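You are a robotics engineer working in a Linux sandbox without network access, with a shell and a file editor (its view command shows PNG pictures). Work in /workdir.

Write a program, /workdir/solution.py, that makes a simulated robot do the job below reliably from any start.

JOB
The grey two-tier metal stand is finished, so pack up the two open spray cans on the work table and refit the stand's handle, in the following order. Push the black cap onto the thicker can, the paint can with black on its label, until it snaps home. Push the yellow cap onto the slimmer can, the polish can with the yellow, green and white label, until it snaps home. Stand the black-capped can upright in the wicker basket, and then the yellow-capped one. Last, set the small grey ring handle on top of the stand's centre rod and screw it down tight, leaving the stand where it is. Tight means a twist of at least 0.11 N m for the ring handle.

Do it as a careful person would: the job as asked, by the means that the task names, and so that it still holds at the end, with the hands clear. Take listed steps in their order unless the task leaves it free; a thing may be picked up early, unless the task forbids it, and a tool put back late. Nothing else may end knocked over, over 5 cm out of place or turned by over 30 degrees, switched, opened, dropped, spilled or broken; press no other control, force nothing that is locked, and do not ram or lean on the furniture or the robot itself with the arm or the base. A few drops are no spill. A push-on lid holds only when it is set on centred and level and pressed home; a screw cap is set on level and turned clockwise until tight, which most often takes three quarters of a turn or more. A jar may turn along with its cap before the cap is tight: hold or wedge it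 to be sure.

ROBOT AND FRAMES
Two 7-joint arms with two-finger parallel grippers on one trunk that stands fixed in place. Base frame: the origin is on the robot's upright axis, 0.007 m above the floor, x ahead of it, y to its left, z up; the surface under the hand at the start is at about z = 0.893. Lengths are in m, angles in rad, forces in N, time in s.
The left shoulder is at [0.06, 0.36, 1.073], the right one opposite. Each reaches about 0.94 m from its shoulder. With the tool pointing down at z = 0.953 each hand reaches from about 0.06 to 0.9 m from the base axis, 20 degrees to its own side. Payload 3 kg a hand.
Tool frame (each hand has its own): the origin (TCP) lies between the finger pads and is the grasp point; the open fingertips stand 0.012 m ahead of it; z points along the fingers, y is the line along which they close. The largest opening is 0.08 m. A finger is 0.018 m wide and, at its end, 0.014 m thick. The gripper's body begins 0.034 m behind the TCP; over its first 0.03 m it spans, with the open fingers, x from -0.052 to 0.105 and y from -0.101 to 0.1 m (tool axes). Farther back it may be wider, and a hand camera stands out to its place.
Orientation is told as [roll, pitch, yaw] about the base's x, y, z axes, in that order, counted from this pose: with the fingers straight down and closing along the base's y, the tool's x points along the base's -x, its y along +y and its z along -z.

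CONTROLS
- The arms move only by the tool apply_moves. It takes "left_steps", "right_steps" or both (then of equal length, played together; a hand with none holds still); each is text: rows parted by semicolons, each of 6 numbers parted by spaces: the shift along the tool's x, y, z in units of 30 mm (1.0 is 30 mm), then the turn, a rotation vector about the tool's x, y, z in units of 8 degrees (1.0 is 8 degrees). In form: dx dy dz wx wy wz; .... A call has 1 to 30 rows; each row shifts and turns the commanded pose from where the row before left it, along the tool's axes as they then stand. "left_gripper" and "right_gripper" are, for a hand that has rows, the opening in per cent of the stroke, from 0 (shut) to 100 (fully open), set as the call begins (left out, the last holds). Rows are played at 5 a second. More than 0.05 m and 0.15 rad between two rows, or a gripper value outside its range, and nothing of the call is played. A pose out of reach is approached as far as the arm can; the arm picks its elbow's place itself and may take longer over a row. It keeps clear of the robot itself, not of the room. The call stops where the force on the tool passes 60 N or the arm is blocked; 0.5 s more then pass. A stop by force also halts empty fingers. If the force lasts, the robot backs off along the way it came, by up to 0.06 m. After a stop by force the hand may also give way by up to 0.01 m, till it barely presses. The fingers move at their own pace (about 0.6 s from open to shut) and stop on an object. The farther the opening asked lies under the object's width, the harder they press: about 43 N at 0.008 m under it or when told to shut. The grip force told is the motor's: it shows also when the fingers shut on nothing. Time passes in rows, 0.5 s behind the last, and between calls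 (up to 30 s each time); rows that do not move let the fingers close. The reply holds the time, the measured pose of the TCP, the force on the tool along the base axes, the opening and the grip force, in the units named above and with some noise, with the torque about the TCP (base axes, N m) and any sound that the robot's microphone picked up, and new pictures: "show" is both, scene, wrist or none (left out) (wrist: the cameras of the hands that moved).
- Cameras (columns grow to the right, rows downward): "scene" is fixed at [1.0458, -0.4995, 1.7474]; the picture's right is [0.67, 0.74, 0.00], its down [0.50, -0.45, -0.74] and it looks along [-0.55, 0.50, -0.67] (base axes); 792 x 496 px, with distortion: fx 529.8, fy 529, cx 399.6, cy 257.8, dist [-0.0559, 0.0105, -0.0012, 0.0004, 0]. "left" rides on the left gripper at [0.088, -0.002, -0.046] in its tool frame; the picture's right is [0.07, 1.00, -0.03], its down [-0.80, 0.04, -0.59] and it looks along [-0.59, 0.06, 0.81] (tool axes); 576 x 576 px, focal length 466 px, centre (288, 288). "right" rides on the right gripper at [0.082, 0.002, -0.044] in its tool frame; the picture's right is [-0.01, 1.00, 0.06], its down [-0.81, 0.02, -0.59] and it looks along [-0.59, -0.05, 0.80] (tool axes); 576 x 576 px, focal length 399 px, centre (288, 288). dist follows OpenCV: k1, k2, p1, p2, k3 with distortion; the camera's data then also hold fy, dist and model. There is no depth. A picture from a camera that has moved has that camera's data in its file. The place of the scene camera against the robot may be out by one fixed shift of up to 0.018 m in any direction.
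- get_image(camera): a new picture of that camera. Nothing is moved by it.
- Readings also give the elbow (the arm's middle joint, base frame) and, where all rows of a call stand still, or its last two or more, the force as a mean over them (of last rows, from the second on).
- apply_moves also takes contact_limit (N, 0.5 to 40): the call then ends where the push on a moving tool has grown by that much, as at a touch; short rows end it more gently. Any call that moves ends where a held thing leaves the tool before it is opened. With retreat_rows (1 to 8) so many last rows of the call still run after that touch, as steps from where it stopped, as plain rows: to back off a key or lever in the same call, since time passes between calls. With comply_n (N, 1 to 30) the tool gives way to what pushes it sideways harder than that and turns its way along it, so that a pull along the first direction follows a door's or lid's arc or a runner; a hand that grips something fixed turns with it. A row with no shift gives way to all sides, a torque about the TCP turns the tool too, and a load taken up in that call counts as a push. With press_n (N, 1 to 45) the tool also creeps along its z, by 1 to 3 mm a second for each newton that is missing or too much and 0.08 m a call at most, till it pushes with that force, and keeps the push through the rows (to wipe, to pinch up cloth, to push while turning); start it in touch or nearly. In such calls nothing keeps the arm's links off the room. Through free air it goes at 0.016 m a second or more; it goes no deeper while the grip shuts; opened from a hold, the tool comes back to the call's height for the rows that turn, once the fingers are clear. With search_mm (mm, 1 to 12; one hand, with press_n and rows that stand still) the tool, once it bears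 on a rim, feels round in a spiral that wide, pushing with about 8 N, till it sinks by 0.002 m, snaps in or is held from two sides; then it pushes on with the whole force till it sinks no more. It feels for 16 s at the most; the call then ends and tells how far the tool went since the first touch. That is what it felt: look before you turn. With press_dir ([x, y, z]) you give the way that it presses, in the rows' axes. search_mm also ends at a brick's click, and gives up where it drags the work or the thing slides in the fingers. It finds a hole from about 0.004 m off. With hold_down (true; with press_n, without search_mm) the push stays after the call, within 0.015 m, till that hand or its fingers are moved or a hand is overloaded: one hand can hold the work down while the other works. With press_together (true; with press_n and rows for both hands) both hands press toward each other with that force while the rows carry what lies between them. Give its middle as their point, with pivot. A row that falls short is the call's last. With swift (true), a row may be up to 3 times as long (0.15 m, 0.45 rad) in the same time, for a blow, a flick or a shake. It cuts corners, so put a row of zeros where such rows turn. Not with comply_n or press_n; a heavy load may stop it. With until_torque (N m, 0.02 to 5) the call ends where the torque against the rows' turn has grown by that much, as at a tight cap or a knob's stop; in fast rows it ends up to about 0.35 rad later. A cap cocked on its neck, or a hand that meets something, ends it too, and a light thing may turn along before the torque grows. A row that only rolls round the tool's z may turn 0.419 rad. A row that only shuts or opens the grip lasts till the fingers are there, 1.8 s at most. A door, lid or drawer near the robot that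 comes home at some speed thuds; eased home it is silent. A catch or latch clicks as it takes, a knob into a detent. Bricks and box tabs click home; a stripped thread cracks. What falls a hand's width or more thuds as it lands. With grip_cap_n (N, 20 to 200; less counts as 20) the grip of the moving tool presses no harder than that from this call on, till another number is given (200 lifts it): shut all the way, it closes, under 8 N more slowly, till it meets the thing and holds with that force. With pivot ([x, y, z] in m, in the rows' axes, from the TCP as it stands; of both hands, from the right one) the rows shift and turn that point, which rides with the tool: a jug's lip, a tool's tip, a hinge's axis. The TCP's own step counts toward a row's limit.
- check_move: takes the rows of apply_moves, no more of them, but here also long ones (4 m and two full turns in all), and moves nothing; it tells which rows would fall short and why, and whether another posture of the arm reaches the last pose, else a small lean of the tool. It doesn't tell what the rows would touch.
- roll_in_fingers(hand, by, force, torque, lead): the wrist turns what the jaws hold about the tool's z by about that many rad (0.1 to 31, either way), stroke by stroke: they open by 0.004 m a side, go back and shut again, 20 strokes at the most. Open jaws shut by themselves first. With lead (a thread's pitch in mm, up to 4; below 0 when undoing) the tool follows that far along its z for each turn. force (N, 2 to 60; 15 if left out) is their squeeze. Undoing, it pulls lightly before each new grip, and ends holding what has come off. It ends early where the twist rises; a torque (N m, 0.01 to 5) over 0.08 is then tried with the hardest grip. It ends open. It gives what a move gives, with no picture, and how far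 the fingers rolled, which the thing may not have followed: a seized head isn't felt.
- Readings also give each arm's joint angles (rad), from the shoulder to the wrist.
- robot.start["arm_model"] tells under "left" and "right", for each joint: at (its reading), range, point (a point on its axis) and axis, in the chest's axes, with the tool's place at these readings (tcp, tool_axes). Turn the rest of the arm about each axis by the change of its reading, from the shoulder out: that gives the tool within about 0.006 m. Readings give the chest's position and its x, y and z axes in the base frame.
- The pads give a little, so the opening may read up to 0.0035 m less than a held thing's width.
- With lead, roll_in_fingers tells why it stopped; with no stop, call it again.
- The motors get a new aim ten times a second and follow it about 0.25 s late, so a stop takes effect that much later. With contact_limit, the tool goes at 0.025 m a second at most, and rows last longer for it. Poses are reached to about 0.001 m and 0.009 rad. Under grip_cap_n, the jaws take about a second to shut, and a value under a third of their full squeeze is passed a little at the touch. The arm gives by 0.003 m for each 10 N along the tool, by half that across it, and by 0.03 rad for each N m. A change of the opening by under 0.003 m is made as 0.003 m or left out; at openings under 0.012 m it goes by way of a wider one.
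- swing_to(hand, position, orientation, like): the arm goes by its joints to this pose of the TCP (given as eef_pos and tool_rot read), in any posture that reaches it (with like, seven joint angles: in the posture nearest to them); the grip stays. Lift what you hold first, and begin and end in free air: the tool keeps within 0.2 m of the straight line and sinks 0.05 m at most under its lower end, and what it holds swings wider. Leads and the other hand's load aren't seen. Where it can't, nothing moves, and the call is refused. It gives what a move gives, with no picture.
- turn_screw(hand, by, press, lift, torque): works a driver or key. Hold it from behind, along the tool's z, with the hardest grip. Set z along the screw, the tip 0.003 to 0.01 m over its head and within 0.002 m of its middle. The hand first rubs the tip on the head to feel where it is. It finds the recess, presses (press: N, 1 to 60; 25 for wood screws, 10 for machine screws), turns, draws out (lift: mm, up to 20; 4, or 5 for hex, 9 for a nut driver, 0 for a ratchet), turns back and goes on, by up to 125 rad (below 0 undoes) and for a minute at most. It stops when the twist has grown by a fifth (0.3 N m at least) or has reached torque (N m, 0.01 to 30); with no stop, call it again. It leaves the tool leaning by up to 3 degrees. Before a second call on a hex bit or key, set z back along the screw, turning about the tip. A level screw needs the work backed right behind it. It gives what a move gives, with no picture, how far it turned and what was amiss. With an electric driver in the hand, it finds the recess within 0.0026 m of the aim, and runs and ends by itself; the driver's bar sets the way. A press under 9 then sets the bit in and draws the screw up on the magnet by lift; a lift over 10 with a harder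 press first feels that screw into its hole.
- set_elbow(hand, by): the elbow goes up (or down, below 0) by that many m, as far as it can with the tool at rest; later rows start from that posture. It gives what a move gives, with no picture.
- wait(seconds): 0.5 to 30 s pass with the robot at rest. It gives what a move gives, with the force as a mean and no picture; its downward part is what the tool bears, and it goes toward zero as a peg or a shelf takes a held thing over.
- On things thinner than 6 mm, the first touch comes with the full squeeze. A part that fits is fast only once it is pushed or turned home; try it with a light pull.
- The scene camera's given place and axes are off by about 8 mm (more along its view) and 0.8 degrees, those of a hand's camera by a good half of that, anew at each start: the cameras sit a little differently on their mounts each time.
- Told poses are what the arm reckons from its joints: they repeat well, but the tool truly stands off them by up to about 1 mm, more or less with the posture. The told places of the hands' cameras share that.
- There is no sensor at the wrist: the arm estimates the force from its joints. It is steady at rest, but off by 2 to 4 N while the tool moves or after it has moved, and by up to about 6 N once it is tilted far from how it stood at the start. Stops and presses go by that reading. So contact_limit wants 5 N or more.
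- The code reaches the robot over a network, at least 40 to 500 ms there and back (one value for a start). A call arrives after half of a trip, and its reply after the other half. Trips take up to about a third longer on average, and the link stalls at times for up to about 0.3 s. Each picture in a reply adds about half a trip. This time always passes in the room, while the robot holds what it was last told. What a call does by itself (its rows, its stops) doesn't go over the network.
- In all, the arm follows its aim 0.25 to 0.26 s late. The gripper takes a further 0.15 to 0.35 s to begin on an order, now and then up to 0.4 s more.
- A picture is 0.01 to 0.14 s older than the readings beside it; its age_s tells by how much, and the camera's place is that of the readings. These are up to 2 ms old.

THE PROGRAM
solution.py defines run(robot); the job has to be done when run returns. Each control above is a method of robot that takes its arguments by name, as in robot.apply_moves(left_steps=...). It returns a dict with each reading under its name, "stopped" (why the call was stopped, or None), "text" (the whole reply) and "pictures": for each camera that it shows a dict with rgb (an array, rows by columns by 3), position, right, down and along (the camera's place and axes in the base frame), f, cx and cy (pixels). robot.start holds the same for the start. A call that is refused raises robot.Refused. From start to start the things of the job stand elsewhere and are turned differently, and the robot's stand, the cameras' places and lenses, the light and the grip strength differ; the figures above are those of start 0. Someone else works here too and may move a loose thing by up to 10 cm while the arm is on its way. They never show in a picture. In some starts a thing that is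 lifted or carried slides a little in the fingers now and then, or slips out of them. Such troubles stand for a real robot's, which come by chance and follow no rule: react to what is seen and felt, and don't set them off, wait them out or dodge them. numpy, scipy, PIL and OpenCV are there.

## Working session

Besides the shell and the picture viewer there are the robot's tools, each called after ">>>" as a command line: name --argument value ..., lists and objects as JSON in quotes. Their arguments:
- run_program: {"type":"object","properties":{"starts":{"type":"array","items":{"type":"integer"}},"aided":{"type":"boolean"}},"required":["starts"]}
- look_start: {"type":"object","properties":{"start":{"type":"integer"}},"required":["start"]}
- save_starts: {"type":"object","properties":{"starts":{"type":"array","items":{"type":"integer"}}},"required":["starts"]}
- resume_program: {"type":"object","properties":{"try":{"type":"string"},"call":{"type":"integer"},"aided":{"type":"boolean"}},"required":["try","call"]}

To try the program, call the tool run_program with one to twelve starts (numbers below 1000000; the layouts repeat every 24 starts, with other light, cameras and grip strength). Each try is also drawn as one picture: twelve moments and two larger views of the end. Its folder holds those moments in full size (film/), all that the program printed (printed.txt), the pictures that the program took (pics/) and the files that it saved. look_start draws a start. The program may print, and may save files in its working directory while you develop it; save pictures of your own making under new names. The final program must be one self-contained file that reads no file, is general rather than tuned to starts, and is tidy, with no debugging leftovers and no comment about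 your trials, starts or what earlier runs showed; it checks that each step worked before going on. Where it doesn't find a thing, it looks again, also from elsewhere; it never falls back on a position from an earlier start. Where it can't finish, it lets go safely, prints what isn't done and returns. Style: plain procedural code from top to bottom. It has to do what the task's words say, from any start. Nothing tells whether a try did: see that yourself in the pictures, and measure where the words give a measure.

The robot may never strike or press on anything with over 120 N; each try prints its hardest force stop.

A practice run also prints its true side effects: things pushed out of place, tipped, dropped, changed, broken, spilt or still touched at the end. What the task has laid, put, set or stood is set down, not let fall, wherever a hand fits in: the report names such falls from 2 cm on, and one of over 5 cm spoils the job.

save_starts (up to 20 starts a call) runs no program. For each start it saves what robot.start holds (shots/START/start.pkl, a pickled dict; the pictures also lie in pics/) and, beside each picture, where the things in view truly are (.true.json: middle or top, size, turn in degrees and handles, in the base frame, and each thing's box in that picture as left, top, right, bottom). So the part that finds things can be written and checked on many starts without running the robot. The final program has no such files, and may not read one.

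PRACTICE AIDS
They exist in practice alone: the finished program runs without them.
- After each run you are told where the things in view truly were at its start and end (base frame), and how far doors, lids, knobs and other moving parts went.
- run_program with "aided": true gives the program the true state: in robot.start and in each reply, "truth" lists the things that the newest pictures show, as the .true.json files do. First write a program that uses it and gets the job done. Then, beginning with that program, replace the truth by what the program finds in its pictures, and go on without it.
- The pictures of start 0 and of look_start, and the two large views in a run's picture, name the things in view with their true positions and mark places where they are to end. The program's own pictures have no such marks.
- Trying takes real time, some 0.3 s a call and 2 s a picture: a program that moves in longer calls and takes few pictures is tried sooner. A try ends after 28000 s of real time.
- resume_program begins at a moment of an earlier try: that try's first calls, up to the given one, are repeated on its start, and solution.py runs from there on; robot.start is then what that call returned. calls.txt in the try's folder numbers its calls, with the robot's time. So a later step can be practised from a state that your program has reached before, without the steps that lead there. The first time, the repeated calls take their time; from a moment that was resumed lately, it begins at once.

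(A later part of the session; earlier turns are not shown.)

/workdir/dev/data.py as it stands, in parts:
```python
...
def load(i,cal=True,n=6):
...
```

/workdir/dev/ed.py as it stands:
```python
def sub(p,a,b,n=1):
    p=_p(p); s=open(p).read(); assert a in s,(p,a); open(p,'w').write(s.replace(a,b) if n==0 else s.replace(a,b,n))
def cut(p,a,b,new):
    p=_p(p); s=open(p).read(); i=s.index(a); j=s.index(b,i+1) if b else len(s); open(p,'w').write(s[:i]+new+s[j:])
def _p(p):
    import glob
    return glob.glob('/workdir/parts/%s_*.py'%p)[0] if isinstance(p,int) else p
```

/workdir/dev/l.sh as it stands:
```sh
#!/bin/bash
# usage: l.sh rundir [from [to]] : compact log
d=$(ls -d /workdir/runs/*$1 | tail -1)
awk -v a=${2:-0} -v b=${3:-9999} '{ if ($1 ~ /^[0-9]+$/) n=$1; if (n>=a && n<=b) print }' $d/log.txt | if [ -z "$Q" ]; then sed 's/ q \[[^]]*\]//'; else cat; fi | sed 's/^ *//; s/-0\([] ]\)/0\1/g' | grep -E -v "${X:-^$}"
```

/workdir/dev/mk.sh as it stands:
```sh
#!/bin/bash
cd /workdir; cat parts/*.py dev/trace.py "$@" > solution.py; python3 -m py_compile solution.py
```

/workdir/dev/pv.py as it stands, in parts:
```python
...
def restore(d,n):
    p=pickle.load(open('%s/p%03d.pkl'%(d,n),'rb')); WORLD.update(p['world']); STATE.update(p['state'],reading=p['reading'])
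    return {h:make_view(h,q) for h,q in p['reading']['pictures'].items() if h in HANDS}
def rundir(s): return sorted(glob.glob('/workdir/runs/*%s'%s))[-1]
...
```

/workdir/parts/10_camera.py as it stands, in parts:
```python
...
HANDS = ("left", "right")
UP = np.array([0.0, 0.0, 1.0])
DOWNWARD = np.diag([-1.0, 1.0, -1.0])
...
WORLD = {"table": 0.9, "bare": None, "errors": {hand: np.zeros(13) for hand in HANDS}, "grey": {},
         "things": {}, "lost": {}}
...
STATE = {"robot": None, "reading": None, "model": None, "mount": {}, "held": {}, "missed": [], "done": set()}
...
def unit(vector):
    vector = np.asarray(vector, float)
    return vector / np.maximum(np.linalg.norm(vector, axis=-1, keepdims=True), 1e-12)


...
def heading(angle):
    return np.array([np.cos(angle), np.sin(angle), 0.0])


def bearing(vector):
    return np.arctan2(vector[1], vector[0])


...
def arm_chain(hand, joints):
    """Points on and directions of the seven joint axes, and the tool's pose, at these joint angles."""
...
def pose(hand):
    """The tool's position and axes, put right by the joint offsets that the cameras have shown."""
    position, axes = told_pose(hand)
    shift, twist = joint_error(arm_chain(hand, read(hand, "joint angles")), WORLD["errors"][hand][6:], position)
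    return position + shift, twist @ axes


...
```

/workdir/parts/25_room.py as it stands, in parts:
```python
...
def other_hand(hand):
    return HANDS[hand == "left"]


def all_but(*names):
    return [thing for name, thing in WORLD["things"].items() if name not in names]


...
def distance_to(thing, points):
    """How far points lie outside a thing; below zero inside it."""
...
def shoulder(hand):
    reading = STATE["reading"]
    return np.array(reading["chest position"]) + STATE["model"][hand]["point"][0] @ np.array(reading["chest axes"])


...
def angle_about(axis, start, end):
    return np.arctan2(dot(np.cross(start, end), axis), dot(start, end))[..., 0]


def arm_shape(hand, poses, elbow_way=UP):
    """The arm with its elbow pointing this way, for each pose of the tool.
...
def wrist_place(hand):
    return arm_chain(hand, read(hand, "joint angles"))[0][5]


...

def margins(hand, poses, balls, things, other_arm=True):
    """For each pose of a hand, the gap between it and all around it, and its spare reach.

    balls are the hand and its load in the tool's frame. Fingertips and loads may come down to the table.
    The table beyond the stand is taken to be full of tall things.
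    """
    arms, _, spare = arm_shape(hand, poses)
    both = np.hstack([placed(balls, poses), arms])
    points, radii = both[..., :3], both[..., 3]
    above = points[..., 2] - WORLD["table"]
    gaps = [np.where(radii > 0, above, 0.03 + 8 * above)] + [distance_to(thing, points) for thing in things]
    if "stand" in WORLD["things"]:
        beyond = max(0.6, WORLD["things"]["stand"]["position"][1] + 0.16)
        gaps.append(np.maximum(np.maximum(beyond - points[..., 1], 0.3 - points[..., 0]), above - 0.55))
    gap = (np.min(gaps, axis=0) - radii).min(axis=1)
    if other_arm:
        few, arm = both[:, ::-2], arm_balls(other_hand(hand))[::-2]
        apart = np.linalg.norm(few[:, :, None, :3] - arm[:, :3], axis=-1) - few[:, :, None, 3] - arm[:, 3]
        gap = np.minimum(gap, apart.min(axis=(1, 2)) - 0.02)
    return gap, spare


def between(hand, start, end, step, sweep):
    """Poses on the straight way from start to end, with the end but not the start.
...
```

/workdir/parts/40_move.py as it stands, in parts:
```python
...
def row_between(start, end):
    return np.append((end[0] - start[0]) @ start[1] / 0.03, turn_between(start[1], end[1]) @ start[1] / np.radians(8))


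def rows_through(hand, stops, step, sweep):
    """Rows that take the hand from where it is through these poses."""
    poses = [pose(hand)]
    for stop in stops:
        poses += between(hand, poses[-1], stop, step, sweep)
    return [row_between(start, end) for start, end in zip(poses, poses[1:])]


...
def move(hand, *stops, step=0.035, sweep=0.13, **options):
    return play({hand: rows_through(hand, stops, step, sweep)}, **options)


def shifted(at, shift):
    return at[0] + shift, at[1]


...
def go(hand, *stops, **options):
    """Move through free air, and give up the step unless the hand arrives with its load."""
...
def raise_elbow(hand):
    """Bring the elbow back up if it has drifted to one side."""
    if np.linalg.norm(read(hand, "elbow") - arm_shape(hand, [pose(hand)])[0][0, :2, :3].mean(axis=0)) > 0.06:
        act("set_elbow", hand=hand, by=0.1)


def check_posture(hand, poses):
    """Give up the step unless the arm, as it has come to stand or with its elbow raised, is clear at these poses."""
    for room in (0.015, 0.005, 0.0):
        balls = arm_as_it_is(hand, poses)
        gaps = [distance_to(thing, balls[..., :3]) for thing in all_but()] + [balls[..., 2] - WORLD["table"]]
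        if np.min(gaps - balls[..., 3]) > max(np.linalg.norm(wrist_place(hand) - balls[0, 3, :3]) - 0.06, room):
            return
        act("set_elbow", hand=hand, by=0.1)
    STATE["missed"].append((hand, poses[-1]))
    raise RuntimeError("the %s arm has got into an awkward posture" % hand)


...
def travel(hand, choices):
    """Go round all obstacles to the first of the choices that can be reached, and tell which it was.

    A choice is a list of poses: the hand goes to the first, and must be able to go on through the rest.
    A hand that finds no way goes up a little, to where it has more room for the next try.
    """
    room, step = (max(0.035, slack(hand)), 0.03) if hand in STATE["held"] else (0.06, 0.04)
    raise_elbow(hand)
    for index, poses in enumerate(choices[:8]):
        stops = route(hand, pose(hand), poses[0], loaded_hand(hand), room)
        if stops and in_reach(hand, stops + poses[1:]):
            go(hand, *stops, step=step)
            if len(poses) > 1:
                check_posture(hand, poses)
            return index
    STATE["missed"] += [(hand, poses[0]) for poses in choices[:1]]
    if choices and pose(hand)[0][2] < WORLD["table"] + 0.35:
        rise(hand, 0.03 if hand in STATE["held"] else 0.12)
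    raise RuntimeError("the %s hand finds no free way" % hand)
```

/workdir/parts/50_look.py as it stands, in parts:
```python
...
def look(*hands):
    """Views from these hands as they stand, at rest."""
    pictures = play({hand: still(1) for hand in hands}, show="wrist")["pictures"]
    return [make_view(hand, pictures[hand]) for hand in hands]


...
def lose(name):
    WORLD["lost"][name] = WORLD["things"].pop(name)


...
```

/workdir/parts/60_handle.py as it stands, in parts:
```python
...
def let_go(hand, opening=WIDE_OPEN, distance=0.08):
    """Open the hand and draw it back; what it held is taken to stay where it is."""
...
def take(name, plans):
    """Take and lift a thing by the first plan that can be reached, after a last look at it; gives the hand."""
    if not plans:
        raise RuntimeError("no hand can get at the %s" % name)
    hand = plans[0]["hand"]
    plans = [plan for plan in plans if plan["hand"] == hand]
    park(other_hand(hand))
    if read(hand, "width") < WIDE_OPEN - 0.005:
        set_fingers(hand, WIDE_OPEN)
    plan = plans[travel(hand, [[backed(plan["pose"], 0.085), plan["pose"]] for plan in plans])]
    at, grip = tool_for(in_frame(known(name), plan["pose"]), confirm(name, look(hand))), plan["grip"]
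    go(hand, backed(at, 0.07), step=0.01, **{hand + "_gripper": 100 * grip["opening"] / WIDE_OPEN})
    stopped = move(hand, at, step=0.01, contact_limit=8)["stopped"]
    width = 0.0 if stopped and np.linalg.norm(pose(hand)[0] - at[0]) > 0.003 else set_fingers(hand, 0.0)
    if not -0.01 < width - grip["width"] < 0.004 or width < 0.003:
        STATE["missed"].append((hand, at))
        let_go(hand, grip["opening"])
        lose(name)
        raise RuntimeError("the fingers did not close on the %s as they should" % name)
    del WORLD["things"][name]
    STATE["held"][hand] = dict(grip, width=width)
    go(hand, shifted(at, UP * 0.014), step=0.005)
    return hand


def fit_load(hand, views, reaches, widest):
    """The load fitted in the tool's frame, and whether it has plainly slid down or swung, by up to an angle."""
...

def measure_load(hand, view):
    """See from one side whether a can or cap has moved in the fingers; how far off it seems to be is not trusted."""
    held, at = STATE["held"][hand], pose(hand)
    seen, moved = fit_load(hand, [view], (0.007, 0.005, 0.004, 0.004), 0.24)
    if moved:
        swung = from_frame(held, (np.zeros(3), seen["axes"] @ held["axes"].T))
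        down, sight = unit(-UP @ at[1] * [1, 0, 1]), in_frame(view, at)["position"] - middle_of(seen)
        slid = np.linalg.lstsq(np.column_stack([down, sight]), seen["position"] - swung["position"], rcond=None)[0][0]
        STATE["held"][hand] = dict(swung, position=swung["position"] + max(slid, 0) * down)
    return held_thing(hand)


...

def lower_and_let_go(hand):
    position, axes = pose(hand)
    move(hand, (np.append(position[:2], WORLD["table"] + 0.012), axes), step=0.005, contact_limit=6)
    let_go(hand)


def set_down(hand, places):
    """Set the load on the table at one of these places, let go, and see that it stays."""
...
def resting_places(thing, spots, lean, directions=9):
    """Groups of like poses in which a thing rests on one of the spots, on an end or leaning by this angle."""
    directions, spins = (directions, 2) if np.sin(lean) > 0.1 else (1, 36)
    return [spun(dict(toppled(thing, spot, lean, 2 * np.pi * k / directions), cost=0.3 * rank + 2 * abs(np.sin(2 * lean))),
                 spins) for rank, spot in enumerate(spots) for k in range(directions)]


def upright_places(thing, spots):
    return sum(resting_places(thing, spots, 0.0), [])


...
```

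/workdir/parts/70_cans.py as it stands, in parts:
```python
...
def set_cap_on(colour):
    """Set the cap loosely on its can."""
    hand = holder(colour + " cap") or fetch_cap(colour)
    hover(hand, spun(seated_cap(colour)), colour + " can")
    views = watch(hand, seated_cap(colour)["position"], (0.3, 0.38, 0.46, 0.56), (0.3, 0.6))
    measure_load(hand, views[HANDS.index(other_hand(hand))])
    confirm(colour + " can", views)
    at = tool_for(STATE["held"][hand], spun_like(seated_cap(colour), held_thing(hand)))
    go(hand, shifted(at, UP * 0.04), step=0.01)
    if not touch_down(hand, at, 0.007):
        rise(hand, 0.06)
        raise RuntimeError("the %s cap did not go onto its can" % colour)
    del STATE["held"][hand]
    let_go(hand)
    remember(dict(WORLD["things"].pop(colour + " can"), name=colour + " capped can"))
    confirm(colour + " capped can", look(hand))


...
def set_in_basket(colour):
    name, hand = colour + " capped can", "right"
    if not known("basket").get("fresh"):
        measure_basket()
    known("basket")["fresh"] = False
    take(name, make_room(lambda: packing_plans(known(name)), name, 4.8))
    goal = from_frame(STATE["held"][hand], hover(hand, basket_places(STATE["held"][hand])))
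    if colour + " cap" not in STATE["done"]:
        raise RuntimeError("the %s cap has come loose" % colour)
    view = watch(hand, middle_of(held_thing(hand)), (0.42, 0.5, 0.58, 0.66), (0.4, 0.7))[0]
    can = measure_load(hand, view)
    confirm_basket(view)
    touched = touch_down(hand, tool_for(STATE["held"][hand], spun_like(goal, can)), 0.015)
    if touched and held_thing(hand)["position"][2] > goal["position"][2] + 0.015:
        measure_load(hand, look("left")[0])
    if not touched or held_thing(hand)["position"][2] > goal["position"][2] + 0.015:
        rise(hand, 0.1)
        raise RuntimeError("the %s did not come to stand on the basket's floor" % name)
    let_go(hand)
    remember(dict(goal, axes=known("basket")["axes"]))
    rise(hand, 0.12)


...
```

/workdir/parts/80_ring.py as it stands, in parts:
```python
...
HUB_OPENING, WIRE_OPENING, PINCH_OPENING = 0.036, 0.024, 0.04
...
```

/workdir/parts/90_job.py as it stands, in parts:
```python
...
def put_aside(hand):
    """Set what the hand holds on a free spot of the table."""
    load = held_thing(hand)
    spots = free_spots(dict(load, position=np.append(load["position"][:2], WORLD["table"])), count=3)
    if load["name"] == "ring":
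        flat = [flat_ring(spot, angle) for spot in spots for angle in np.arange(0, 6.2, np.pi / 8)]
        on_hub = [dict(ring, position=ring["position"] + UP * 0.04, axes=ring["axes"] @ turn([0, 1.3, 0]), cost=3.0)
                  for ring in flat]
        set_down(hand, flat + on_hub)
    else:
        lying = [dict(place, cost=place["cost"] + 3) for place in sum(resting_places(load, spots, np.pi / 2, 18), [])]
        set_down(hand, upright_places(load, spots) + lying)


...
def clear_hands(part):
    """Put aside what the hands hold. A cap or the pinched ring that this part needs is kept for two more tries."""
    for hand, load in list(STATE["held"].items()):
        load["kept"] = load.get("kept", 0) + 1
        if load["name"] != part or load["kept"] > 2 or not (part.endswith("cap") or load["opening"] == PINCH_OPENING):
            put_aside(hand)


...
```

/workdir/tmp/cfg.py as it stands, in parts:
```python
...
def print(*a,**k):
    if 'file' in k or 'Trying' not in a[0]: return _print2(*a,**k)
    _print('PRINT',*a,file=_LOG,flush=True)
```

```bash
cd /workdir/dev; cat > e_.py <<'EOF'
from ed import *
sub(60,'''def measure_load(hand, view):
    """See from one side whether a can or cap has moved in the fingers; how far off it seems to be is not trusted."""
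    held, at = STATE["held"][hand], pose(hand)
    seen, moved = fit_load(hand, [view], (0.007, 0.005, 0.004, 0.004), 0.24)
''','''def measure_load(hand, views):
    """See whether a can or cap has moved in the fingers; its distance from the other hand's camera is not trusted."""
    held, at, view = STATE["held"][hand], pose(hand), next(view for view in views if view["hand"] != hand)
    seen, moved = fit_load(hand, views, (0.007, 0.005, 0.004, 0.004), 0.24 if "can" in held["name"] else 0.1)
''')
sub(70,'measure_load(hand, views[HANDS.index(other_hand(hand))])','measure_load(hand, views)')
sub(70,'can = measure_load(hand, view)','can = measure_load(hand, [view])')
sub(70,'measure_load(hand, look("left")[0])','measure_load(hand, look("left"))')
sub(60,'go(hand, shifted(at, UP * 0.014), step=0.005)','go(hand, shifted(at, UP * 0.014 + 0.004 * heading(bearing(shoulder(hand) - at[0]))), step=0.005)')
sub(90,'''        lying = [dict(place, cost=place["cost"] + 3) for place in sum(resting_places(load, spots, np.pi / 2, 18), [])]
        set_down(hand, upright_places(load, spots) + lying)
''','''        otherwise = [dict(place, cost=place["cost"] + 3) for lean in (np.pi / 2, np.arccos(0.9999 * load["axes"][2, 2]))
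                     for place in sum(resting_places(load, spots, lean, 18), []) if lean > 0.3]
        set_down(hand, upright_places(load, spots) + otherwise)
''')
sub(90,'''        if load["name"] != part or load["kept"] > 2 or not (part.endswith("cap") or load["opening"] == PINCH_OPENING):
            put_aside(hand)
''','''        needed = load["name"] == part and (part.endswith("cap") or load["opening"] == PINCH_OPENING)
        if load["kept"] > 5:
            lower_and_let_go(hand)
        elif load["kept"] > 2 or not needed:
            put_aside(hand)
''')
sub(60,'''def lower_and_let_go(hand):
    position, axes = pose(hand)
    move(hand, (np.append(position[:2], WORLD["table"] + 0.012), axes), step=0.005, contact_limit=6)
    let_go(hand)
''','''def lower_and_let_go(hand):
    """Set the load on whatever is under it; it has to be looked for after that."""
    name, (position, axes) = STATE["held"][hand]["name"], pose(hand)
    move(hand, (np.append(position[:2], WORLD["table"] + 0.012), axes), step=0.005, contact_limit=6)
    let_go(hand)
    lose(name)
''')
sub(60,'''        lower_and_let_go(hand)
        lose(name)
''','''        lower_and_let_go(hand)
''')
sub(40,'''def rows_through(hand, stops, step, sweep):
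    """Rows that take the hand from where it is through these poses."""
    poses = [pose(hand)]
    for stop in stops:
        poses += between(hand, poses[-1], stop, step, sweep)
    return [row_between(start, end) for start, end in zip(poses, poses[1:])]
''','''def poses_through(hand, stops, step, sweep):
    """The hand's way from where it is through these poses, in steps."""
    poses = [pose(hand)]
    for stop in stops:
        poses += between(hand, poses[-1], stop, step, sweep)
    return poses


def rows_through(hand, stops, step, sweep):
    poses = poses_through(hand, stops, step, sweep)
    return [row_between(start, end) for start, end in zip(poses, poses[1:])]
''')
sub(40,'''        gaps = [distance_to(thing, balls[..., :3]) for thing in all_but()] + [balls[..., 2] - WORLD["table"]]
        if np.min(gaps - balls[..., 3]) > max(np.linalg.norm(wrist_place(hand) - balls[0, 3, :3]) - 0.06, room):
''','''        if ball_gaps(balls).min() > max(np.linalg.norm(wrist_place(hand) - balls[0, 3, :3]) - 0.06, room):
''')
sub(25,'''def margins(hand''','''def ball_gaps(balls):
    """How far each ball in the base frame is from the things and the table."""
    gaps = [distance_to(thing, balls[..., :3]) for thing in all_but()] + [balls[..., 2] - WORLD["table"]]
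    return np.min(gaps, axis=0) - balls[..., 3]


def margins(hand''')
sub(40,'''def check_posture(''','''def go_by_stages(hand, stops, step):
    """Go through these poses, with halts to raise the elbow wherever it could drift against something."""
    poses, first = poses_through(hand, stops, step, 0.12), 1
    sideways = heading(bearing(stops[-1][0] - shoulder(hand)) + np.pi / 2)
    elbows = np.hstack([arm_shape(hand, poses, UP + side * sideways)[0][:, :2] for side in (-1.5, -0.7, 0.7, 1.5)])
    for halt in range(6, len(poses) - 2, 5):
        if ball_gaps(elbows[halt:halt + 7]).min() < 0.02:
            go(hand, *poses[first:halt], step=step + 0.005, sweep=0.14)
            raise_elbow(hand)
            first = halt
    go(hand, *poses[first:], step=step + 0.005, sweep=0.14)


def check_posture(''')
sub(40,'            go(hand, *stops, step=step)\n','            go_by_stages(hand, stops, step)\n')
EOF
python3 e_.py; cat > t_el.py <<'EOF'
from pv import *
restore(rundir('042_start101'),83); del WORLD['things']['black cap']
R=lambda *e:Rotation.from_euler('xyz',e,degrees=True).as_matrix()@DOWNWARD
a=(np.array([.490,-.183,.941]),R(0,52,-125)); b=(np.array([.502,-.230,.949]),R(0,-25,-120)); hand='left'
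poses=[a]+between(hand,a,b,0.03,0.12); sideways = heading(bearing(b[0] - shoulder(hand)) + np.pi / 2)
for s in (0,0.7,1.5,3):
    B=arm_shape(hand,poses,UP+s*sideways)[0]; print(s,np.round(1e3*ball_gaps(B[:,:2]).min(1)),np.round(1e3*ball_gaps(B[:,-3:]).min(1)))
for q in ([8,10,6,11,-12,18,-8],[1,10,11,15,-6,9,-9]):
    P=arm_chain(hand,np.array(q)/10)[0]; l=unit(P[5]-P[0]); e=P[3]-P[0]; e-=l*(e@l); u=UP-l*l[2]; print(P[3],np.degrees(angle_about(l,u,e)),np.linalg.norm(e))
EOF
python3 t_el.py; cat t_pack.py packall.sh
```

```text
0 [230. 225. 220. 216. 213. 209. 206. 203. 200. 197. 194. 190. 185.] [244. 257. 269. 279. 287. 293. 287. 281. 276. 269. 262. 256. 249.]
0.7 [169. 157. 145. 133. 122. 111. 102.  93.  85.  78.  72.  66.  61.] [229. 231. 220. 209. 198. 188. 178. 168. 158. 149. 141. 133. 126.]
1.5 [155. 139. 124. 108.  92.  77.  62.  48.  36.  24.  14.   5.  -2.] [202. 188. 174. 160. 145. 131. 117. 104.  91.  78.  67.  56.  46.]
3 [133. 137. 122. 106.  89.  73.  57.  42.  28.  16.   5.  -4. -12.] [182. 169. 153. 136. 120. 103.  86.  70.  54.  39.  25.  11.  -0.]
[0.2375 0.1104 1.1865] -28.41231126831555 0.11091066269693613
[0.3374 0.2582 1.2123] -48.83149338202727 0.1758424855425872
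from t_plan import *
def first(p): return d(p[0]) if p else 'NONE'
S=[]; AT={}
def ftake(name,plans):
    S.append('%s:%s'%(name[0]+name[-3:],first(plans))); 
    if not plans: raise RuntimeError
    h=plans[0]['hand']; AT[h]=plans[0]['pose']
    STATE['held'][h]=plans[0]['grip']; del WORLD['things'][name]; return h
def fset(h,pl):
    g=STATE['held'].pop(h); w=ways_to_hold(h,g,pl,all_but()); c=carrying_costs(h,[AT[h]],w)[0]; at=w[c.argmin()][1]
    th=remember(from_frame(g,at)); S.append('->'+str(np.round(th['position'][:2],2))+' tw%.1f>%.1f b%.1f>%.1f'%tuple(np.ravel(arm_shape(h,[AT[h],at])[1][:2])))
data.take=ftake; data.set_down=fset
def seq():
    TH=WORLD['things']
    for c in('black','yellow'):
        STATE['held'].pop(fetch_cap(c)); remember(dict(TH.pop(c+' can'),name=c+' capped can'))
    for c in('black','yellow'):
        name=c+' capped can'; S.append('|')
        ftake(name, make_room(lambda: packing_plans(known(name)), name, 4.8))
        fset('right',basket_places(STATE['held']['right']))
    S.append('| hub '+first(hub_plans(TH['ring'])))
    if not any(plan["cost"] < 2.0 for plan in hub_plans(known("ring"))): lay_ring_ready()
    STATE['held']={'right':hub_grip()}; m=meeting_places(); STATE['held']={}; S.append('meet%d %s'%(len(m),m[0][0]-UP*WORLD['table']))
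if __name__=='__main__':
  for i in eval(sys.argv[1]):
    T=world(i); S.clear(); t=time.time(); STATE.setdefault('done',set())
    try: seq()
    except RuntimeError: pass
    print('%2d'%i,*S,'%.1fs'%(time.time()-t),flush=True)
#!/bin/bash
cd /workdir/dev; (python3 t_pack.py "range(12)" > ../tmp/a.txt &  python3 t_pack.py "range(36,48)" > ../tmp/b.txt; wait); cat ../tmp/a.txt ../tmp/b.txt | sed 's/->\[[^]]*\] //g; s/| hub.*meet/| meet/; s/ \+/ /g; s/.cap:. c[0-9.]* t[-0-9]* //g'
```

```bash
cd /workdir/dev; grep -n "ball_gaps" ../parts/*.py; cat > e_.py <<'EOF'
from ed import *
sub(40,'if ball_gaps(elbows[halt:halt + 7]).min() < 0.02:','if ball_gaps(elbows[halt:halt + 7]).min() < 0.03:')
EOF
python3 e_.py; cd ..; dev/mk.sh; python3 -c "import solution"; df -h . | tail -1; du -sh runs
```

```text
../parts/25_room.py:161:def ball_gaps(balls):
../parts/40_move.py:143:        if ball_gaps(elbows[halt:halt + 7]).min() < 0.02:
../parts/40_move.py:154:        if ball_gaps(balls).min() > max(np.linalg.norm(wrist_place(hand) - balls[0, 3, :3]) - 0.06, room):
/dev/vda        252G   12G   70G  15% /
8.9G	runs
```

>>> run_program --starts '[108,109,110,111,112,113,114,115,116,117,118,119]'

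```text
start 108: the program ran to its end; ended at 773 s after 353 calls; force stops 0; side effects: none; picture: runs/045_start108/film.png
truly, at the start (base frame, m): spray can middle [0.881, -0.223, 0.976], turned 12.0 degrees; furniture polish can middle [0.687, 0.069, 0.989], turned 179.0 degrees; wicker basket top [0.579, -0.587, 0.916], turned 73.0 degrees; two-tier stand middle [0.687, 0.245, 1.041], turned -9.0 degrees
truly, at the end (base frame, m): spray can middle [0.574, -0.487, 0.994], turned 56.0 degrees; furniture polish can middle [0.631, -0.564, 1.01], turned 159.0 degrees; wicker basket top [0.579, -0.587, 0.916], turned 73.0 degrees; two-tier stand middle [0.686, 0.245, 1.041], turned -10.0 degrees; lid middle [0.579, -0.481, 1.074], turned -174.0 degrees; ring handle middle [0.686, 0.245, 1.226], turned -47.0 degrees; lid middle [0.637, -0.557, 1.102], turned 79.0 degrees
Trying again, since the ring slipped out of the fingers.
Trying again, since the ring slipped out of the fingers.
Trying again, since the ring slipped out of the fingers.

start 109: the program ran to its end; ended at 753 s after 293 calls; force stops 0; side effects: none; picture: runs/045_start109/film.png
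truly, at the start (base frame, m): spray can middle [0.896, 0.043, 0.992], turned -4.0 degrees; furniture polish can middle [0.711, 0.104, 0.992], turned -115.0 degrees; wicker basket top [0.647, -0.562, 0.922], turned 76.0 degrees; two-tier stand middle [0.632, 0.359, 1.045], turned -2.0 degrees
truly, at the end (base frame, m): spray can middle [0.636, -0.459, 1.008], turned -9.0 degrees; furniture polish can middle [0.698, -0.531, 1.015], turned -130.0 degrees; wicker basket top [0.647, -0.561, 0.923], turned 76.0 degrees; two-tier stand middle [0.633, 0.358, 1.045], turned -5.0 degrees; ring handle middle [0.633, 0.358, 1.231], turned -42.0 degrees; lid middle [0.639, -0.448, 1.098], turned -139.0 degrees
Trying again, since the black can slipped out of the fingers.

start 110: the program ran to its end; ended at 665 s after 270 calls; force stops 0; side effects: none; picture: runs/045_start110/film.png
truly, at the start (base frame, m): spray can middle [0.972, -0.248, 0.986], turned -48.0 degrees; furniture polish can middle [0.809, 0.014, 0.997], turned 105.0 degrees; wicker basket top [0.621, -0.65, 0.924], turned 86.0 degrees; two-tier stand middle [0.643, 0.297, 1.047], turned -5.0 degrees
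truly, at the end (base frame, m): spray can middle [0.63, -0.539, 1.0], turned -4.0 degrees; furniture polish can middle [0.641, -0.668, 1.028], turned 55.0 degrees; wicker basket top [0.62, -0.649, 0.925], turned 86.0 degrees; two-tier stand middle [0.647, 0.294, 1.047], turned -8.0 degrees; ring handle middle [0.647, 0.294, 1.232], turned -45.0 degrees; lid middle [0.63, -0.528, 1.083], turned 29.0 degrees

start 111: the program ran to its end; ended at 852 s after 386 calls; force stops 0; side effects: none; picture: runs/045_start111/film.png
truly, at the start (base frame, m): spray can middle [0.596, -0.018, 0.98], turned 128.0 degrees; furniture polish can middle [0.835, 0.024, 0.996], turned -20.0 degrees; wicker basket top [0.548, -0.359, 0.901], turned 179.0 degrees; two-tier stand middle [0.532, 0.328, 1.042], turned 90.0 degrees
truly, at the end (base frame, m): spray can middle [0.473, -0.4, 0.989], turned 48.0 degrees; furniture polish can middle [0.581, -0.325, 1.005], turned 38.0 degrees; two-tier stand middle [0.535, 0.331, 1.042], turned 78.0 degrees; ring handle middle [0.535, 0.331, 1.227], turned 134.0 degrees; lid middle [0.473, -0.4, 1.072], turned -47.0 degrees; lid middle [0.581, -0.325, 1.103], turned 124.0 degrees
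Trying again, since the black capped can slipped out of the fingers.
Trying again, since the ring slipped out of the fingers.
Trying again, since the ring slipped out of the fingers.

start 112: the program ran to its end; ended at 873 s after 377 calls; force stops 0; side effects: none; picture: runs/045_start112/film.png
truly, at the start (base frame, m): spray can middle [0.865, -0.4, 0.989], turned 24.0 degrees; furniture polish can middle [0.89, -0.173, 0.998], turned -63.0 degrees; wicker basket top [0.6, -0.398, 0.91], turned 173.0 degrees; two-tier stand middle [0.628, 0.316, 1.052], turned 9.0 degrees
truly, at the end (base frame, m): spray can middle [0.509, -0.426, 0.998], turned -78.0 degrees; furniture polish can middle [0.626, -0.441, 1.006], turned -40.0 degrees; two-tier stand middle [0.628, 0.316, 1.052], turned 11.0 degrees; ring handle middle [0.628, 0.316, 1.237], turned -38.0 degrees; lid middle [0.509, -0.426, 1.08], turned 29.0 degrees; lid middle [0.626, -0.441, 1.097], turned -132.0 degrees
Trying again, since the yellow capped can slipped out of the fingers.
Trying again, since the yellow capped can slipped out of the fingers.

start 113: the program ran to its end; ended at 661 s after 290 calls; force stops 0; side effects: none; picture: runs/045_start113/film.png
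truly, at the start (base frame, m): spray can middle [0.778, -0.07, 0.99], turned 27.0 degrees; furniture polish can middle [0.876, -0.051, 0.989], turned -123.0 degrees; wicker basket top [0.604, -0.358, 0.903], turned 177.0 degrees; two-tier stand middle [0.529, 0.372, 1.045], turned -179.0 degrees
truly, at the end (base frame, m): spray can middle [0.509, -0.385, 0.998], turned -91.0 degrees; furniture polish can middle [0.641, -0.391, 0.997], turned 148.0 degrees; two-tier stand middle [0.528, 0.373, 1.045], turned 172.0 degrees; ring handle middle [0.528, 0.373, 1.231], turned -42.0 degrees; lid middle [0.509, -0.385, 1.087], turned 87.0 degrees; lid middle [0.641, -0.391, 1.085], turned 84.0 degrees

start 114: the program ran to its end; ended at 748 s after 298 calls; force stops 0; side effects: none; picture: runs/045_start114/film.png
truly, at the start (base frame, m): spray can middle [0.616, -0.03, 0.981], turned 170.0 degrees; furniture polish can middle [0.896, -0.127, 0.994], turned 82.0 degrees; wicker basket top [0.603, -0.574, 0.921], turned 95.0 degrees; two-tier stand middle [0.591, 0.302, 1.045], turned 98.0 degrees
truly, at the end (base frame, m): spray can middle [0.552, -0.506, 1.002], turned 92.0 degrees; furniture polish can middle [0.651, -0.602, 1.021], turned 71.0 degrees; wicker basket top [0.603, -0.577, 0.921], turned 95.0 degrees; two-tier stand middle [0.592, 0.303, 1.045], turned 97.0 degrees; ring handle middle [0.592, 0.303, 1.231], turned -40.0 degrees; lid middle [0.555, -0.499, 1.082], turned 7.0 degrees
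Trying again, since the black capped can slipped out of the fingers.

start 115: the program ran to its end; ended at 640 s after 286 calls; force stops 0; side effects: none; picture: runs/045_start115/film.png
truly, at the start (base frame, m): spray can middle [0.861, -0.071, 0.991], turned -73.0 degrees; furniture polish can middle [0.641, -0.046, 1.0], turned -175.0 degrees; wicker basket top [0.554, -0.305, 0.909], turned -179.0 degrees; two-tier stand middle [0.473, 0.412, 1.051], turned -87.0 degrees
truly, at the end (base frame, m): spray can middle [0.464, -0.271, 0.999], turned 1.0 degrees; furniture polish can middle [0.588, -0.344, 1.008], turned 117.0 degrees; wicker basket top [0.554, -0.305, 0.909], turned -179.0 degrees; two-tier stand middle [0.478, 0.42, 1.051], turned -86.0 degrees; ring handle middle [0.478, 0.42, 1.236], turned -28.0 degrees; lid middle [0.464, -0.271, 1.083], turned -103.0 degrees; lid middle [0.588, -0.344, 1.101], turned -23.0 degrees

start 116: the program ran to its end; ended at 1044 s after 403 calls; force stops 0; side effects: none; picture: runs/045_start116/film.png
truly, at the start (base frame, m): spray can middle [0.795, -0.013, 0.983], turned 10.0 degrees; furniture polish can middle [0.642, -0.128, 0.995], turned 53.0 degrees; wicker basket top [0.583, -0.333, 0.899], turned -176.0 degrees; two-tier stand middle [0.588, 0.379, 1.041], turned -3.0 degrees; lid middle [0.548, 0.084, 0.919], turned 120.0 degrees; ring handle middle [0.445, 0.188, 0.897], turned 68.0 degrees
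truly, at the end (base frame, m): spray can middle [0.678, -0.357, 0.99], turned -132.0 degrees; furniture polish can middle [0.483, -0.34, 1.002], turned 19.0 degrees; wicker basket top [0.583, -0.333, 0.899], turned -176.0 degrees; two-tier stand middle [0.587, 0.379, 1.041], turned -3.0 degrees; ring handle middle [0.587, 0.379, 1.226], turned -35.0 degrees; lid middle [0.483, -0.34, 1.1], turned 87.0 degrees
Trying again, since the black capped can slipped out of the fingers.
Trying again, since the yellow capped can slipped out of the fingers.
Trying again, since the ring slipped out of the fingers.

start 117: the program ran to its end; ended at 662 s after 276 calls; force stops 0; side effects: none; picture: runs/045_start117/film.png
truly, at the start (base frame, m): spray can middle [0.896, -0.17, 0.996], turned 133.0 degrees; furniture polish can middle [0.774, -0.253, 0.998], turned -34.0 degrees; wicker basket top [0.554, -0.427, 0.915], turned 176.0 degrees; two-tier stand middle [0.583, 0.293, 1.057], turned -7.0 degrees
truly, at the end (base frame, m): spray can middle [0.461, -0.456, 1.004], turned 43.0 degrees; furniture polish can middle [0.585, -0.451, 1.006], turned -94.0 degrees; two-tier stand middle [0.59, 0.294, 1.057], turned -8.0 degrees; ring handle middle [0.59, 0.294, 1.243], turned -40.0 degrees; lid middle [0.461, -0.456, 1.087], turned 147.0 degrees; lid middle [0.585, -0.451, 1.092], turned 71.0 degrees

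start 118: the program ran to its end; ended at 668 s after 312 calls; force stops 0; side effects: none; picture: runs/045_start118/film.png
truly, at the start (base frame, m): spray can middle [0.7, -0.18, 0.989], turned -88.0 degrees; furniture polish can middle [0.742, -0.078, 1.005], turned 2.0 degrees; wicker basket top [0.559, -0.38, 0.914], turned 176.0 degrees; two-tier stand middle [0.613, 0.339, 1.056], turned 3.0 degrees; ring handle middle [0.497, 0.133, 0.912], turned 48.0 degrees
truly, at the end (base frame, m): spray can middle [0.649, -0.422, 0.997], turned -108.0 degrees; furniture polish can middle [0.462, -0.393, 1.013], turned -92.0 degrees; wicker basket top [0.559, -0.38, 0.914], turned 176.0 degrees; two-tier stand middle [0.613, 0.34, 1.056], turned 1.0 degrees; lid middle [0.462, -0.393, 1.107], turned -80.0 degrees; ring handle middle [0.613, 0.34, 1.242], turned -40.0 degrees

start 119: the program ran to its end; ended at 609 s after 248 calls; force stops 0; side effects: scraper was pushed out of place; picture: runs/045_start119/film.png
truly, at the start (base frame, m): spray can middle [0.833, -0.074, 0.997], turned 140.0 degrees; furniture polish can middle [0.624, 0.134, 1.002], turned 23.0 degrees; wicker basket top [0.672, -0.492, 0.93], turned 77.0 degrees; two-tier stand middle [0.563, 0.419, 1.055], turned 97.0 degrees; lid middle [0.514, -0.084, 0.932], turned 124.0 degrees
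truly, at the end (base frame, m): spray can middle [0.625, -0.453, 1.013], turned 143.0 degrees; furniture polish can middle [0.672, -0.537, 1.025], turned -20.0 degrees; wicker basket top [0.618, -0.56, 0.933], turned 65.0 degrees; two-tier stand middle [0.563, 0.419, 1.055], turned 98.0 degrees; ring handle middle [0.563, 0.419, 1.24], turned -32.0 degrees; lid middle [0.63, -0.442, 1.098], turned -135.0 degrees
```

```bash
cd /workdir; X='look<|raise_elbow|set_fingers|check_load|screw|let_go' dev/l.sh 045_start119 0 185 | cut -c1-150
```

```text
2 t4 survey<first_look r [401 -100 1380] [0 0 40] F [0 0 -1] Tz-0.14 w79.9
3 t7 survey<first_look r [600 -551 1401] [-20 -1 86] F [2 0 -2] Tz0.06 w79.9
4 t12 survey<first_look r [639 -359 1381] [-13 42 161] F [1 0 -2] Tz-0.12 w79.9
5 t18 survey<first_look r [400 -520 1420] [0 6 0] F [2 0 -1] Tz-0.07 w79.9
6 t22 survey<first_look r [460 -260 1399] [-6 6 -46] F [0 -2 0] Tz-0.06 w79.9
remember: basket [673 -494 922] m1.00 s0.932  
remember: stand [564 418 905] m0.82 s1.000  
remember: tin [808 234 905] m0.86 s1.004  
remember: yellow can [624 134 905] m0.83 s0.983  
remember: black can [833 -74 905] m0.75 s1.034  
remember: yellow cap [449 53 905] m0.92 s0.983  
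remember: black cap [515 -83 905] m0.92 s1.034  
remember: ring [441 215 910] m0.88 s1.000  
take black cap r c0.9 t-30 r c0.9 t-30
8 t55 go<go_by_stages<travel l [340 415 1404] [0 0 0] F [-1 -2 0] Tz0.05 w79.9
9 t57 park<take<take l [340 415 1404] [0 0 0] F [-1 0 0] Tz0.10 w79.9
11 t63 go<go_by_stages<travel r [530 -46 1015] [0 30 70] F [2 0 -2] Tz-0.39 w79.9
remember: black cap [515 -83 905] m1.00 s1.034  
13 t64 go<take<take r [526 -50 1003] [0 30 71] F [1 0 -2] Tz-0.09 w79.9
14 t68 take<take<fetch_cap r [515 -82 943] [0 30 71] F [2 1 -1] Tz-0.09 w79.9
16 t71 go<take<take r [512 -85 956] [0 30 71] F [1 0 -3] Tz-0.31 w67.3
18 t76 go<go_by_stages<travel r [833 -74 1167] [0 30 170] F [1 -1 -1] Tz-0.04 w67.3
20 t81 go<go_by_stages<travel l [764 92 1172] [-2 -43 -68] F [0 -2 1] Tz-0.01 w79.9
measure_load: [-18.6 0.0 32.2] sup 0 | black cap [833 -75 1129] m-1.00 s1.034  
remember: black can [833 -75 905] m0.79 s1.034  
22 t83 go<set_cap_on<cap_can r [834 -75 1137] [0 30 170] F [1 2 -1] Tz-0.11 w67.3
23 t85 touch_down<set_cap_on<cap_can r [833 -75 1109] [0 30 170] F [1 0 -1] Tz-0.02 w67.3
24 t88 touch_down<set_cap_on<cap_can r [833 -75 1096] [0 30 170] F [2 -1 -1] Tz0.07 w67.3 STOP 10 (right hand): touch
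remember: black capped can [833 -75 905] m0.79 s1.034  
remember: black capped can [834 -75 905] m1.00 s1.034  
32 t102 go<go_by_stages<travel r [819 -72 1154] [-25 -10 91] F [1 0 -1] Tz0.02 w0.0
33 t106 go<go_by_stages<travel r [834 -75 1147] [0 -30 42] F [1 0 -2] Tz0.14 w0.0
34 t107 touch_down<snap_cap<cap_can r [833 -74 1140] [0 -30 41] F [1 0 -1] Tz0.09 w0.0
35 t110 touch_down<snap_cap<cap_can r [834 -75 1127] [0 -30 41] F [1 0 -1] Tz0.10 w0.0 STOP 10 (right hand): touch
36 t112 press<snap_cap<cap_can r [834 -76 1125] [-1 -31 41] F [3 1 25] Tz0.13 w0.0 heard: snap
37 t115 snap_cap<cap_can r [834 -74 1152] [0 -30 41] F [3 -1 -3] Tz-0.03 w0.0
take yellow cap l c0.3 t0 l c0.3 t-0
40 t122 go<go_by_stages<travel r [341 -416 1404] [0 0 0] F [1 0 -1] Tz-0.07 w79.9
42 t126 go<go_by_stages<travel l [448 53 1012] [0 0 -100] F [0 -1 1] Tz0.02 w79.9
remember: yellow cap [448 52 905] m1.00 s0.983  
44 t128 go<take<take l [448 53 997] [0 0 -100] F [-1 -1 0] Tz0.14 w79.9
45 t131 take<take<fetch_cap l [448 53 928] [0 0 -100] F [-2 -1 2] Tz0.17 w79.9
47 t134 go<take<take l [445 55 940] [0 0 -100] F [-1 -2 -1] Tz-0.01 w50.7
49 t138 go<go_by_stages<travel l [624 134 1163] [0 0 -100] F [-1 -1 -1] Tz0.05 w50.7
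51 t142 go<go_by_stages<travel r [543 6 1209] [-3 -24 66] F [1 0 -2] Tz0.08 w79.9
measure_load: [0.0 0.0 22.6] sup 0 | yellow cap [625 134 1140] m-1.00 s0.983  
remember: yellow can [624 134 905] m0.85 s0.983  
53 t144 go<set_cap_on<cap_can l [624 134 1132] [0 0 -100] F [-2 -2 0] Tz0.15 w53.6
54 t146 touch_down<set_cap_on<cap_can l [624 135 1103] [0 0 -100] F [-1 -2 1] Tz0.16 w56.6
55 t149 touch_down<set_cap_on<cap_can l [624 134 1092] [0 0 -100] F [-2 -1 1] Tz0.00 w56.6 STOP 9 (left hand): touch
remember: yellow capped can [624 134 905] m0.85 s0.983  
remember: yellow capped can [625 133 905] m0.93 s0.983  
62 t158 go<go_by_stages<travel r [339 -414 1405] [0 0 0] F [0 1 0] Tz0.04 w79.9
65 t161 go<go_by_stages<travel l [624 134 1153] [0 0 -100] F [-2 -1 0] Tz0.08 w0.0
66 t162 touch_down<snap_cap<cap_can l [624 134 1144] [0 0 -101] F [-2 -2 0] Tz0.23 w0.0
67 t164 touch_down<snap_cap<cap_can l [624 134 1133] [0 0 -100] F [0 -1 0] Tz0.05 w0.0 STOP 9 (left hand): touch
68 t167 press<snap_cap<cap_can l [624 134 1132] [1 0 -100] F [-4 2 24] Tz0.04 w0.0 heard: snap
69 t169 snap_cap<cap_can l [625 133 1162] [0 0 -100] F [-1 -2 -3] Tz-0.04 w0.0
72 t175 go<go_by_stages<travel l [342 416 1406] [0 0 0] F [-1 -2 0] Tz-0.04 w79.5
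74 t178 go<go_by_stages<travel r [602 -393 1307] [-8 4 -28] F [1 0 -2] Tz-0.08 w79.9
77 t185 go<go_by_stages<travel r [651 -405 1278] [-6 28 117] F [0 0 -4] Tz-0.10 w79.9
78 t189 go<go_by_stages<travel r [666 -409 1270] [21 32 169] F [2 -1 -3] Tz-0.19 w79.9
81 t193 go<go_by_stages<travel r [685 -539 1300] [-4 16 125] F [1 -1 -2] Tz-0.06 w79.9
84 t198 go<go_by_stages<travel r [597 -509 1317] [-4 10 35] F [1 0 -1] Tz-0.21 w79.9
remember: basket [673 -494 920] m1.00 s0.948  
take black capped can r c2.9 t-82 r c3.2 t-82
87 t206 go<go_by_stages<travel r [784 -240 1113] [39 53 -41] F [1 -2 0] Tz0.27 w79.9
88 t209 go<go_by_stages<travel r [836 -165 1056] [1 82 -88] F [2 -1 0] Tz0.60 w79.9
remember: black capped can [834 -74 905] m0.71 s1.034  
90 t211 go<take<take r [837 -150 1054] [0 82 -89] F [3 0 0] Tz0.50 w79.9
91 t214 take<take<set_in_basket r [834 -80 1043] [0 82 -89] F [2 -2 -1] Tz0.36 w79.9
93 t217 go<take<take r [831 -82 1058] [2 82 -87] F [1 0 -8] Tz0.27 w67.3
95 t224 go<go_by_stages<travel r [664 -400 1160] [-20 78 -93] F [2 -1 -6] Tz0.37 w67.3
97 t229 go<go_by_stages<travel l [565 -134 1299] [-1 -37 -71] F [0 0 1] Tz0.00 w79.5
measure_load: [-136.2 0.0 25.1] sup 0 | black capped can [655 -404 1020] m-1.00 s1.034  
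99 t235 touch_down<set_in_basket<pack_can r [665 -399 1074] [-21 78 -94] F [3 -1 -5] Tz0.39 w67.3
100 t237 touch_down<set_in_basket<pack_can r [664 -399 1062] [-21 78 -94] F [1 0 -3] Tz0.25 w67.3 STOP 9 (right hand): touch
remember: black capped can [655 -405 923] m-1.00 s1.034  
remember: black capped can [656 -404 922] m-1.00 s1.034  
105 t244 rise<set_in_basket<pack_can r [687 -474 1198] [-19 78 -92] F [2 -1 -1] Tz0.46 w79.9
107 t249 go<go_by_stages<travel l [341 415 1404] [0 0 0] F [-2 -2 -1] Tz0.09 w79.5
109 t253 go<go_by_stages<travel r [629 -421 1301] [2 8 -51] F [1 1 0] Tz0.02 w79.9
112 t260 go<go_by_stages<travel r [653 -412 1281] [-15 18 93] F [1 0 -1] Tz-0.11 w79.9
113 t266 go<go_by_stages<travel r [665 -406 1272] [21 32 169] F [2 0 -4] Tz-0.13 w79.9
116 t270 go<go_by_stages<travel r [682 -538 1302] [-4 16 125] F [2 0 -2] Tz-0.09 w79.9
119 t274 go<go_by_stages<travel r [596 -508 1315] [-4 10 34] F [2 0 -2] Tz-0.03 w79.9
remember: basket [672 -493 922] m1.00 s0.934  
remember: black capped can [654 -399 918] m0.78 s1.034  
take yellow capped can r c1.8 t-70 r c1.8 t-70
122 t295 go<go_by_stages<travel r [645 -60 1151] [25 40 -20] F [1 -1 1] Tz0.15 w79.9
123 t299 go<go_by_stages<travel r [666 60 1077] [1 70 -59] F [2 0 1] Tz0.24 w79.9
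remember: yellow capped can [625 134 905] m0.81 s0.983  
125 t301 go<take<take r [663 74 1070] [0 70 -57] F [1 -1 1] Tz0.11 w79.9
126 t304 take<take<set_in_basket r [628 130 1046] [0 70 -57] F [2 -2 1] Tz0.36 w79.9
128 t307 go<take<take r [625 127 1060] [-1 70 -58] F [2 0 -2] Tz0.29 w55.9
route:  (8.4s)
130 t322 go<go_by_stages<travel r [488 -529 1237] [-3 64 -91] F [0 -1 -2] Tz0.22 w55.9
131 t326 go<go_by_stages<travel r [719 -461 1167] [-3 64 -91] F [1 -2 -2] Tz0.26 w55.9
133 t330 go<go_by_stages<travel l [476 -259 1394] [-45 -4 16] F [0 0 1] Tz-0.01 w79.5
measure_load: [-130.3 0.0 53.4] sup 0 | yellow capped can [716 -471 1027] m-1.00 s0.983  
135 t337 touch_down<set_in_basket<pack_can r [721 -461 1080] [-4 63 -91] F [1 -2 -1] Tz0.36 w55.9
136 t339 touch_down<set_in_basket<pack_can r [721 -461 1068] [-4 63 -91] F [1 -2 1] Tz0.32 w55.9 STOP 9 (right hand): touch
remember: yellow capped can [717 -472 927] m-1.00 s0.983  
remember: yellow capped can [718 -471 927] m-1.00 s0.983  
141 t346 rise<set_in_basket<pack_can r [725 -532 1170] [-3 63 -91] F [2 -1 1] Tz0.29 w79.9
143 t351 go<go_by_stages<travel l [340 414 1405] [0 0 0] F [-1 -2 -2] Tz0.05 w79.5
145 t356 go<go_by_stages<travel r [625 -416 1294] [2 8 -51] F [0 0 0] Tz0.06 w79.9
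148 t364 go<go_by_stages<travel r [650 -408 1279] [-16 18 93] F [0 -1 -4] Tz0.06 w79.9
149 t369 go<go_by_stages<travel r [662 -404 1271] [21 32 169] F [1 0 -4] Tz-0.16 w79.9
152 t373 go<go_by_stages<travel r [679 -534 1308] [-4 16 125] F [0 1 -2] Tz-0.15 w79.9
155 t378 go<go_by_stages<travel r [591 -503 1316] [-4 10 35] F [0 1 0] Tz-0.06 w79.9
remember: basket [654 -521 924] m0.97 s0.925  
remember: black capped can [645 -423 916] m0.63 s1.034  
remember: yellow capped can [702 -503 923] m0.75 s0.983  
take ring r c1.2 t0
158 t407 go<go_by_stages<travel r [408 234 1006] [0 0 -28] F [0 0 0] Tz-0.15 w79.9
remember: ring [441 215 910] m0.90 s1.000  
160 t410 go<take<take r [408 233 989] [0 0 -28] F [0 -1 0] Tz-0.22 w35.9
161 t413 take<take<set_ring_on r [407 233 918] [0 0 -28] F [0 0 -1] Tz-0.04 w35.9
163 t416 go<take<take r [405 230 934] [0 0 -29] F [0 0 -2] Tz0.00 w14.4
165 t423 go<go_by_stages<travel r [540 -27 1090] [8 -41 77] F [0 -1 0] Tz0.06 w14.4
166 t425 go<go_by_stages<travel r [552 -51 1104] [0 -45 90] F [1 0 -2] Tz0.15 w14.4
169 t432 go<go_by_stages<travel l [534 119 1190] [2 -26 -96] F [0 0 1] Tz0.08 w39.6
170 t439 go<go_by_stages<travel l [534 119 1190] [48 -4 -176] F [0 0 2] Tz0.00 w39.6
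171 t440 go<go_by_stages<travel l [551 109 1156] [50 -1 -180] F [0 -2 1] Tz0.05 w39.6
173 t442 go<hand_over<set_ring_on l [552 66 1197] [50 0 -180] F [-1 -1 0] Tz0.04 w39.6
measure_ring: [-37.1 0.0 7.1] sup [0.74 0.72] | ring [551 -19 1125] m-1.00 s1.000  (1.6s)
175 t446 go<hand_over<set_ring_on l [551 28 1164] [49 0 -180] F [-1 -1 1] Tz0.13 w39.6
176 t448 go<hand_over<set_ring_on l [551 -4 1138] [50 0 -180] F [0 -2 2] Tz0.11 w39.6
measure_ring: [0.7 -0.0 18.2] sup [0.63 0.68] | ring [551 -18 1126] m-1.00 s1.000  
183 t462 go<go_by_stages<travel l [526 141 1252] [17 -25 -125] F [0 -2 -1] Tz0.05 w6.3
184 t469 go<go_by_stages<travel l [564 419 1297] [0 0 -33] F [-1 -1 0] Tz0.02 w6.3
```

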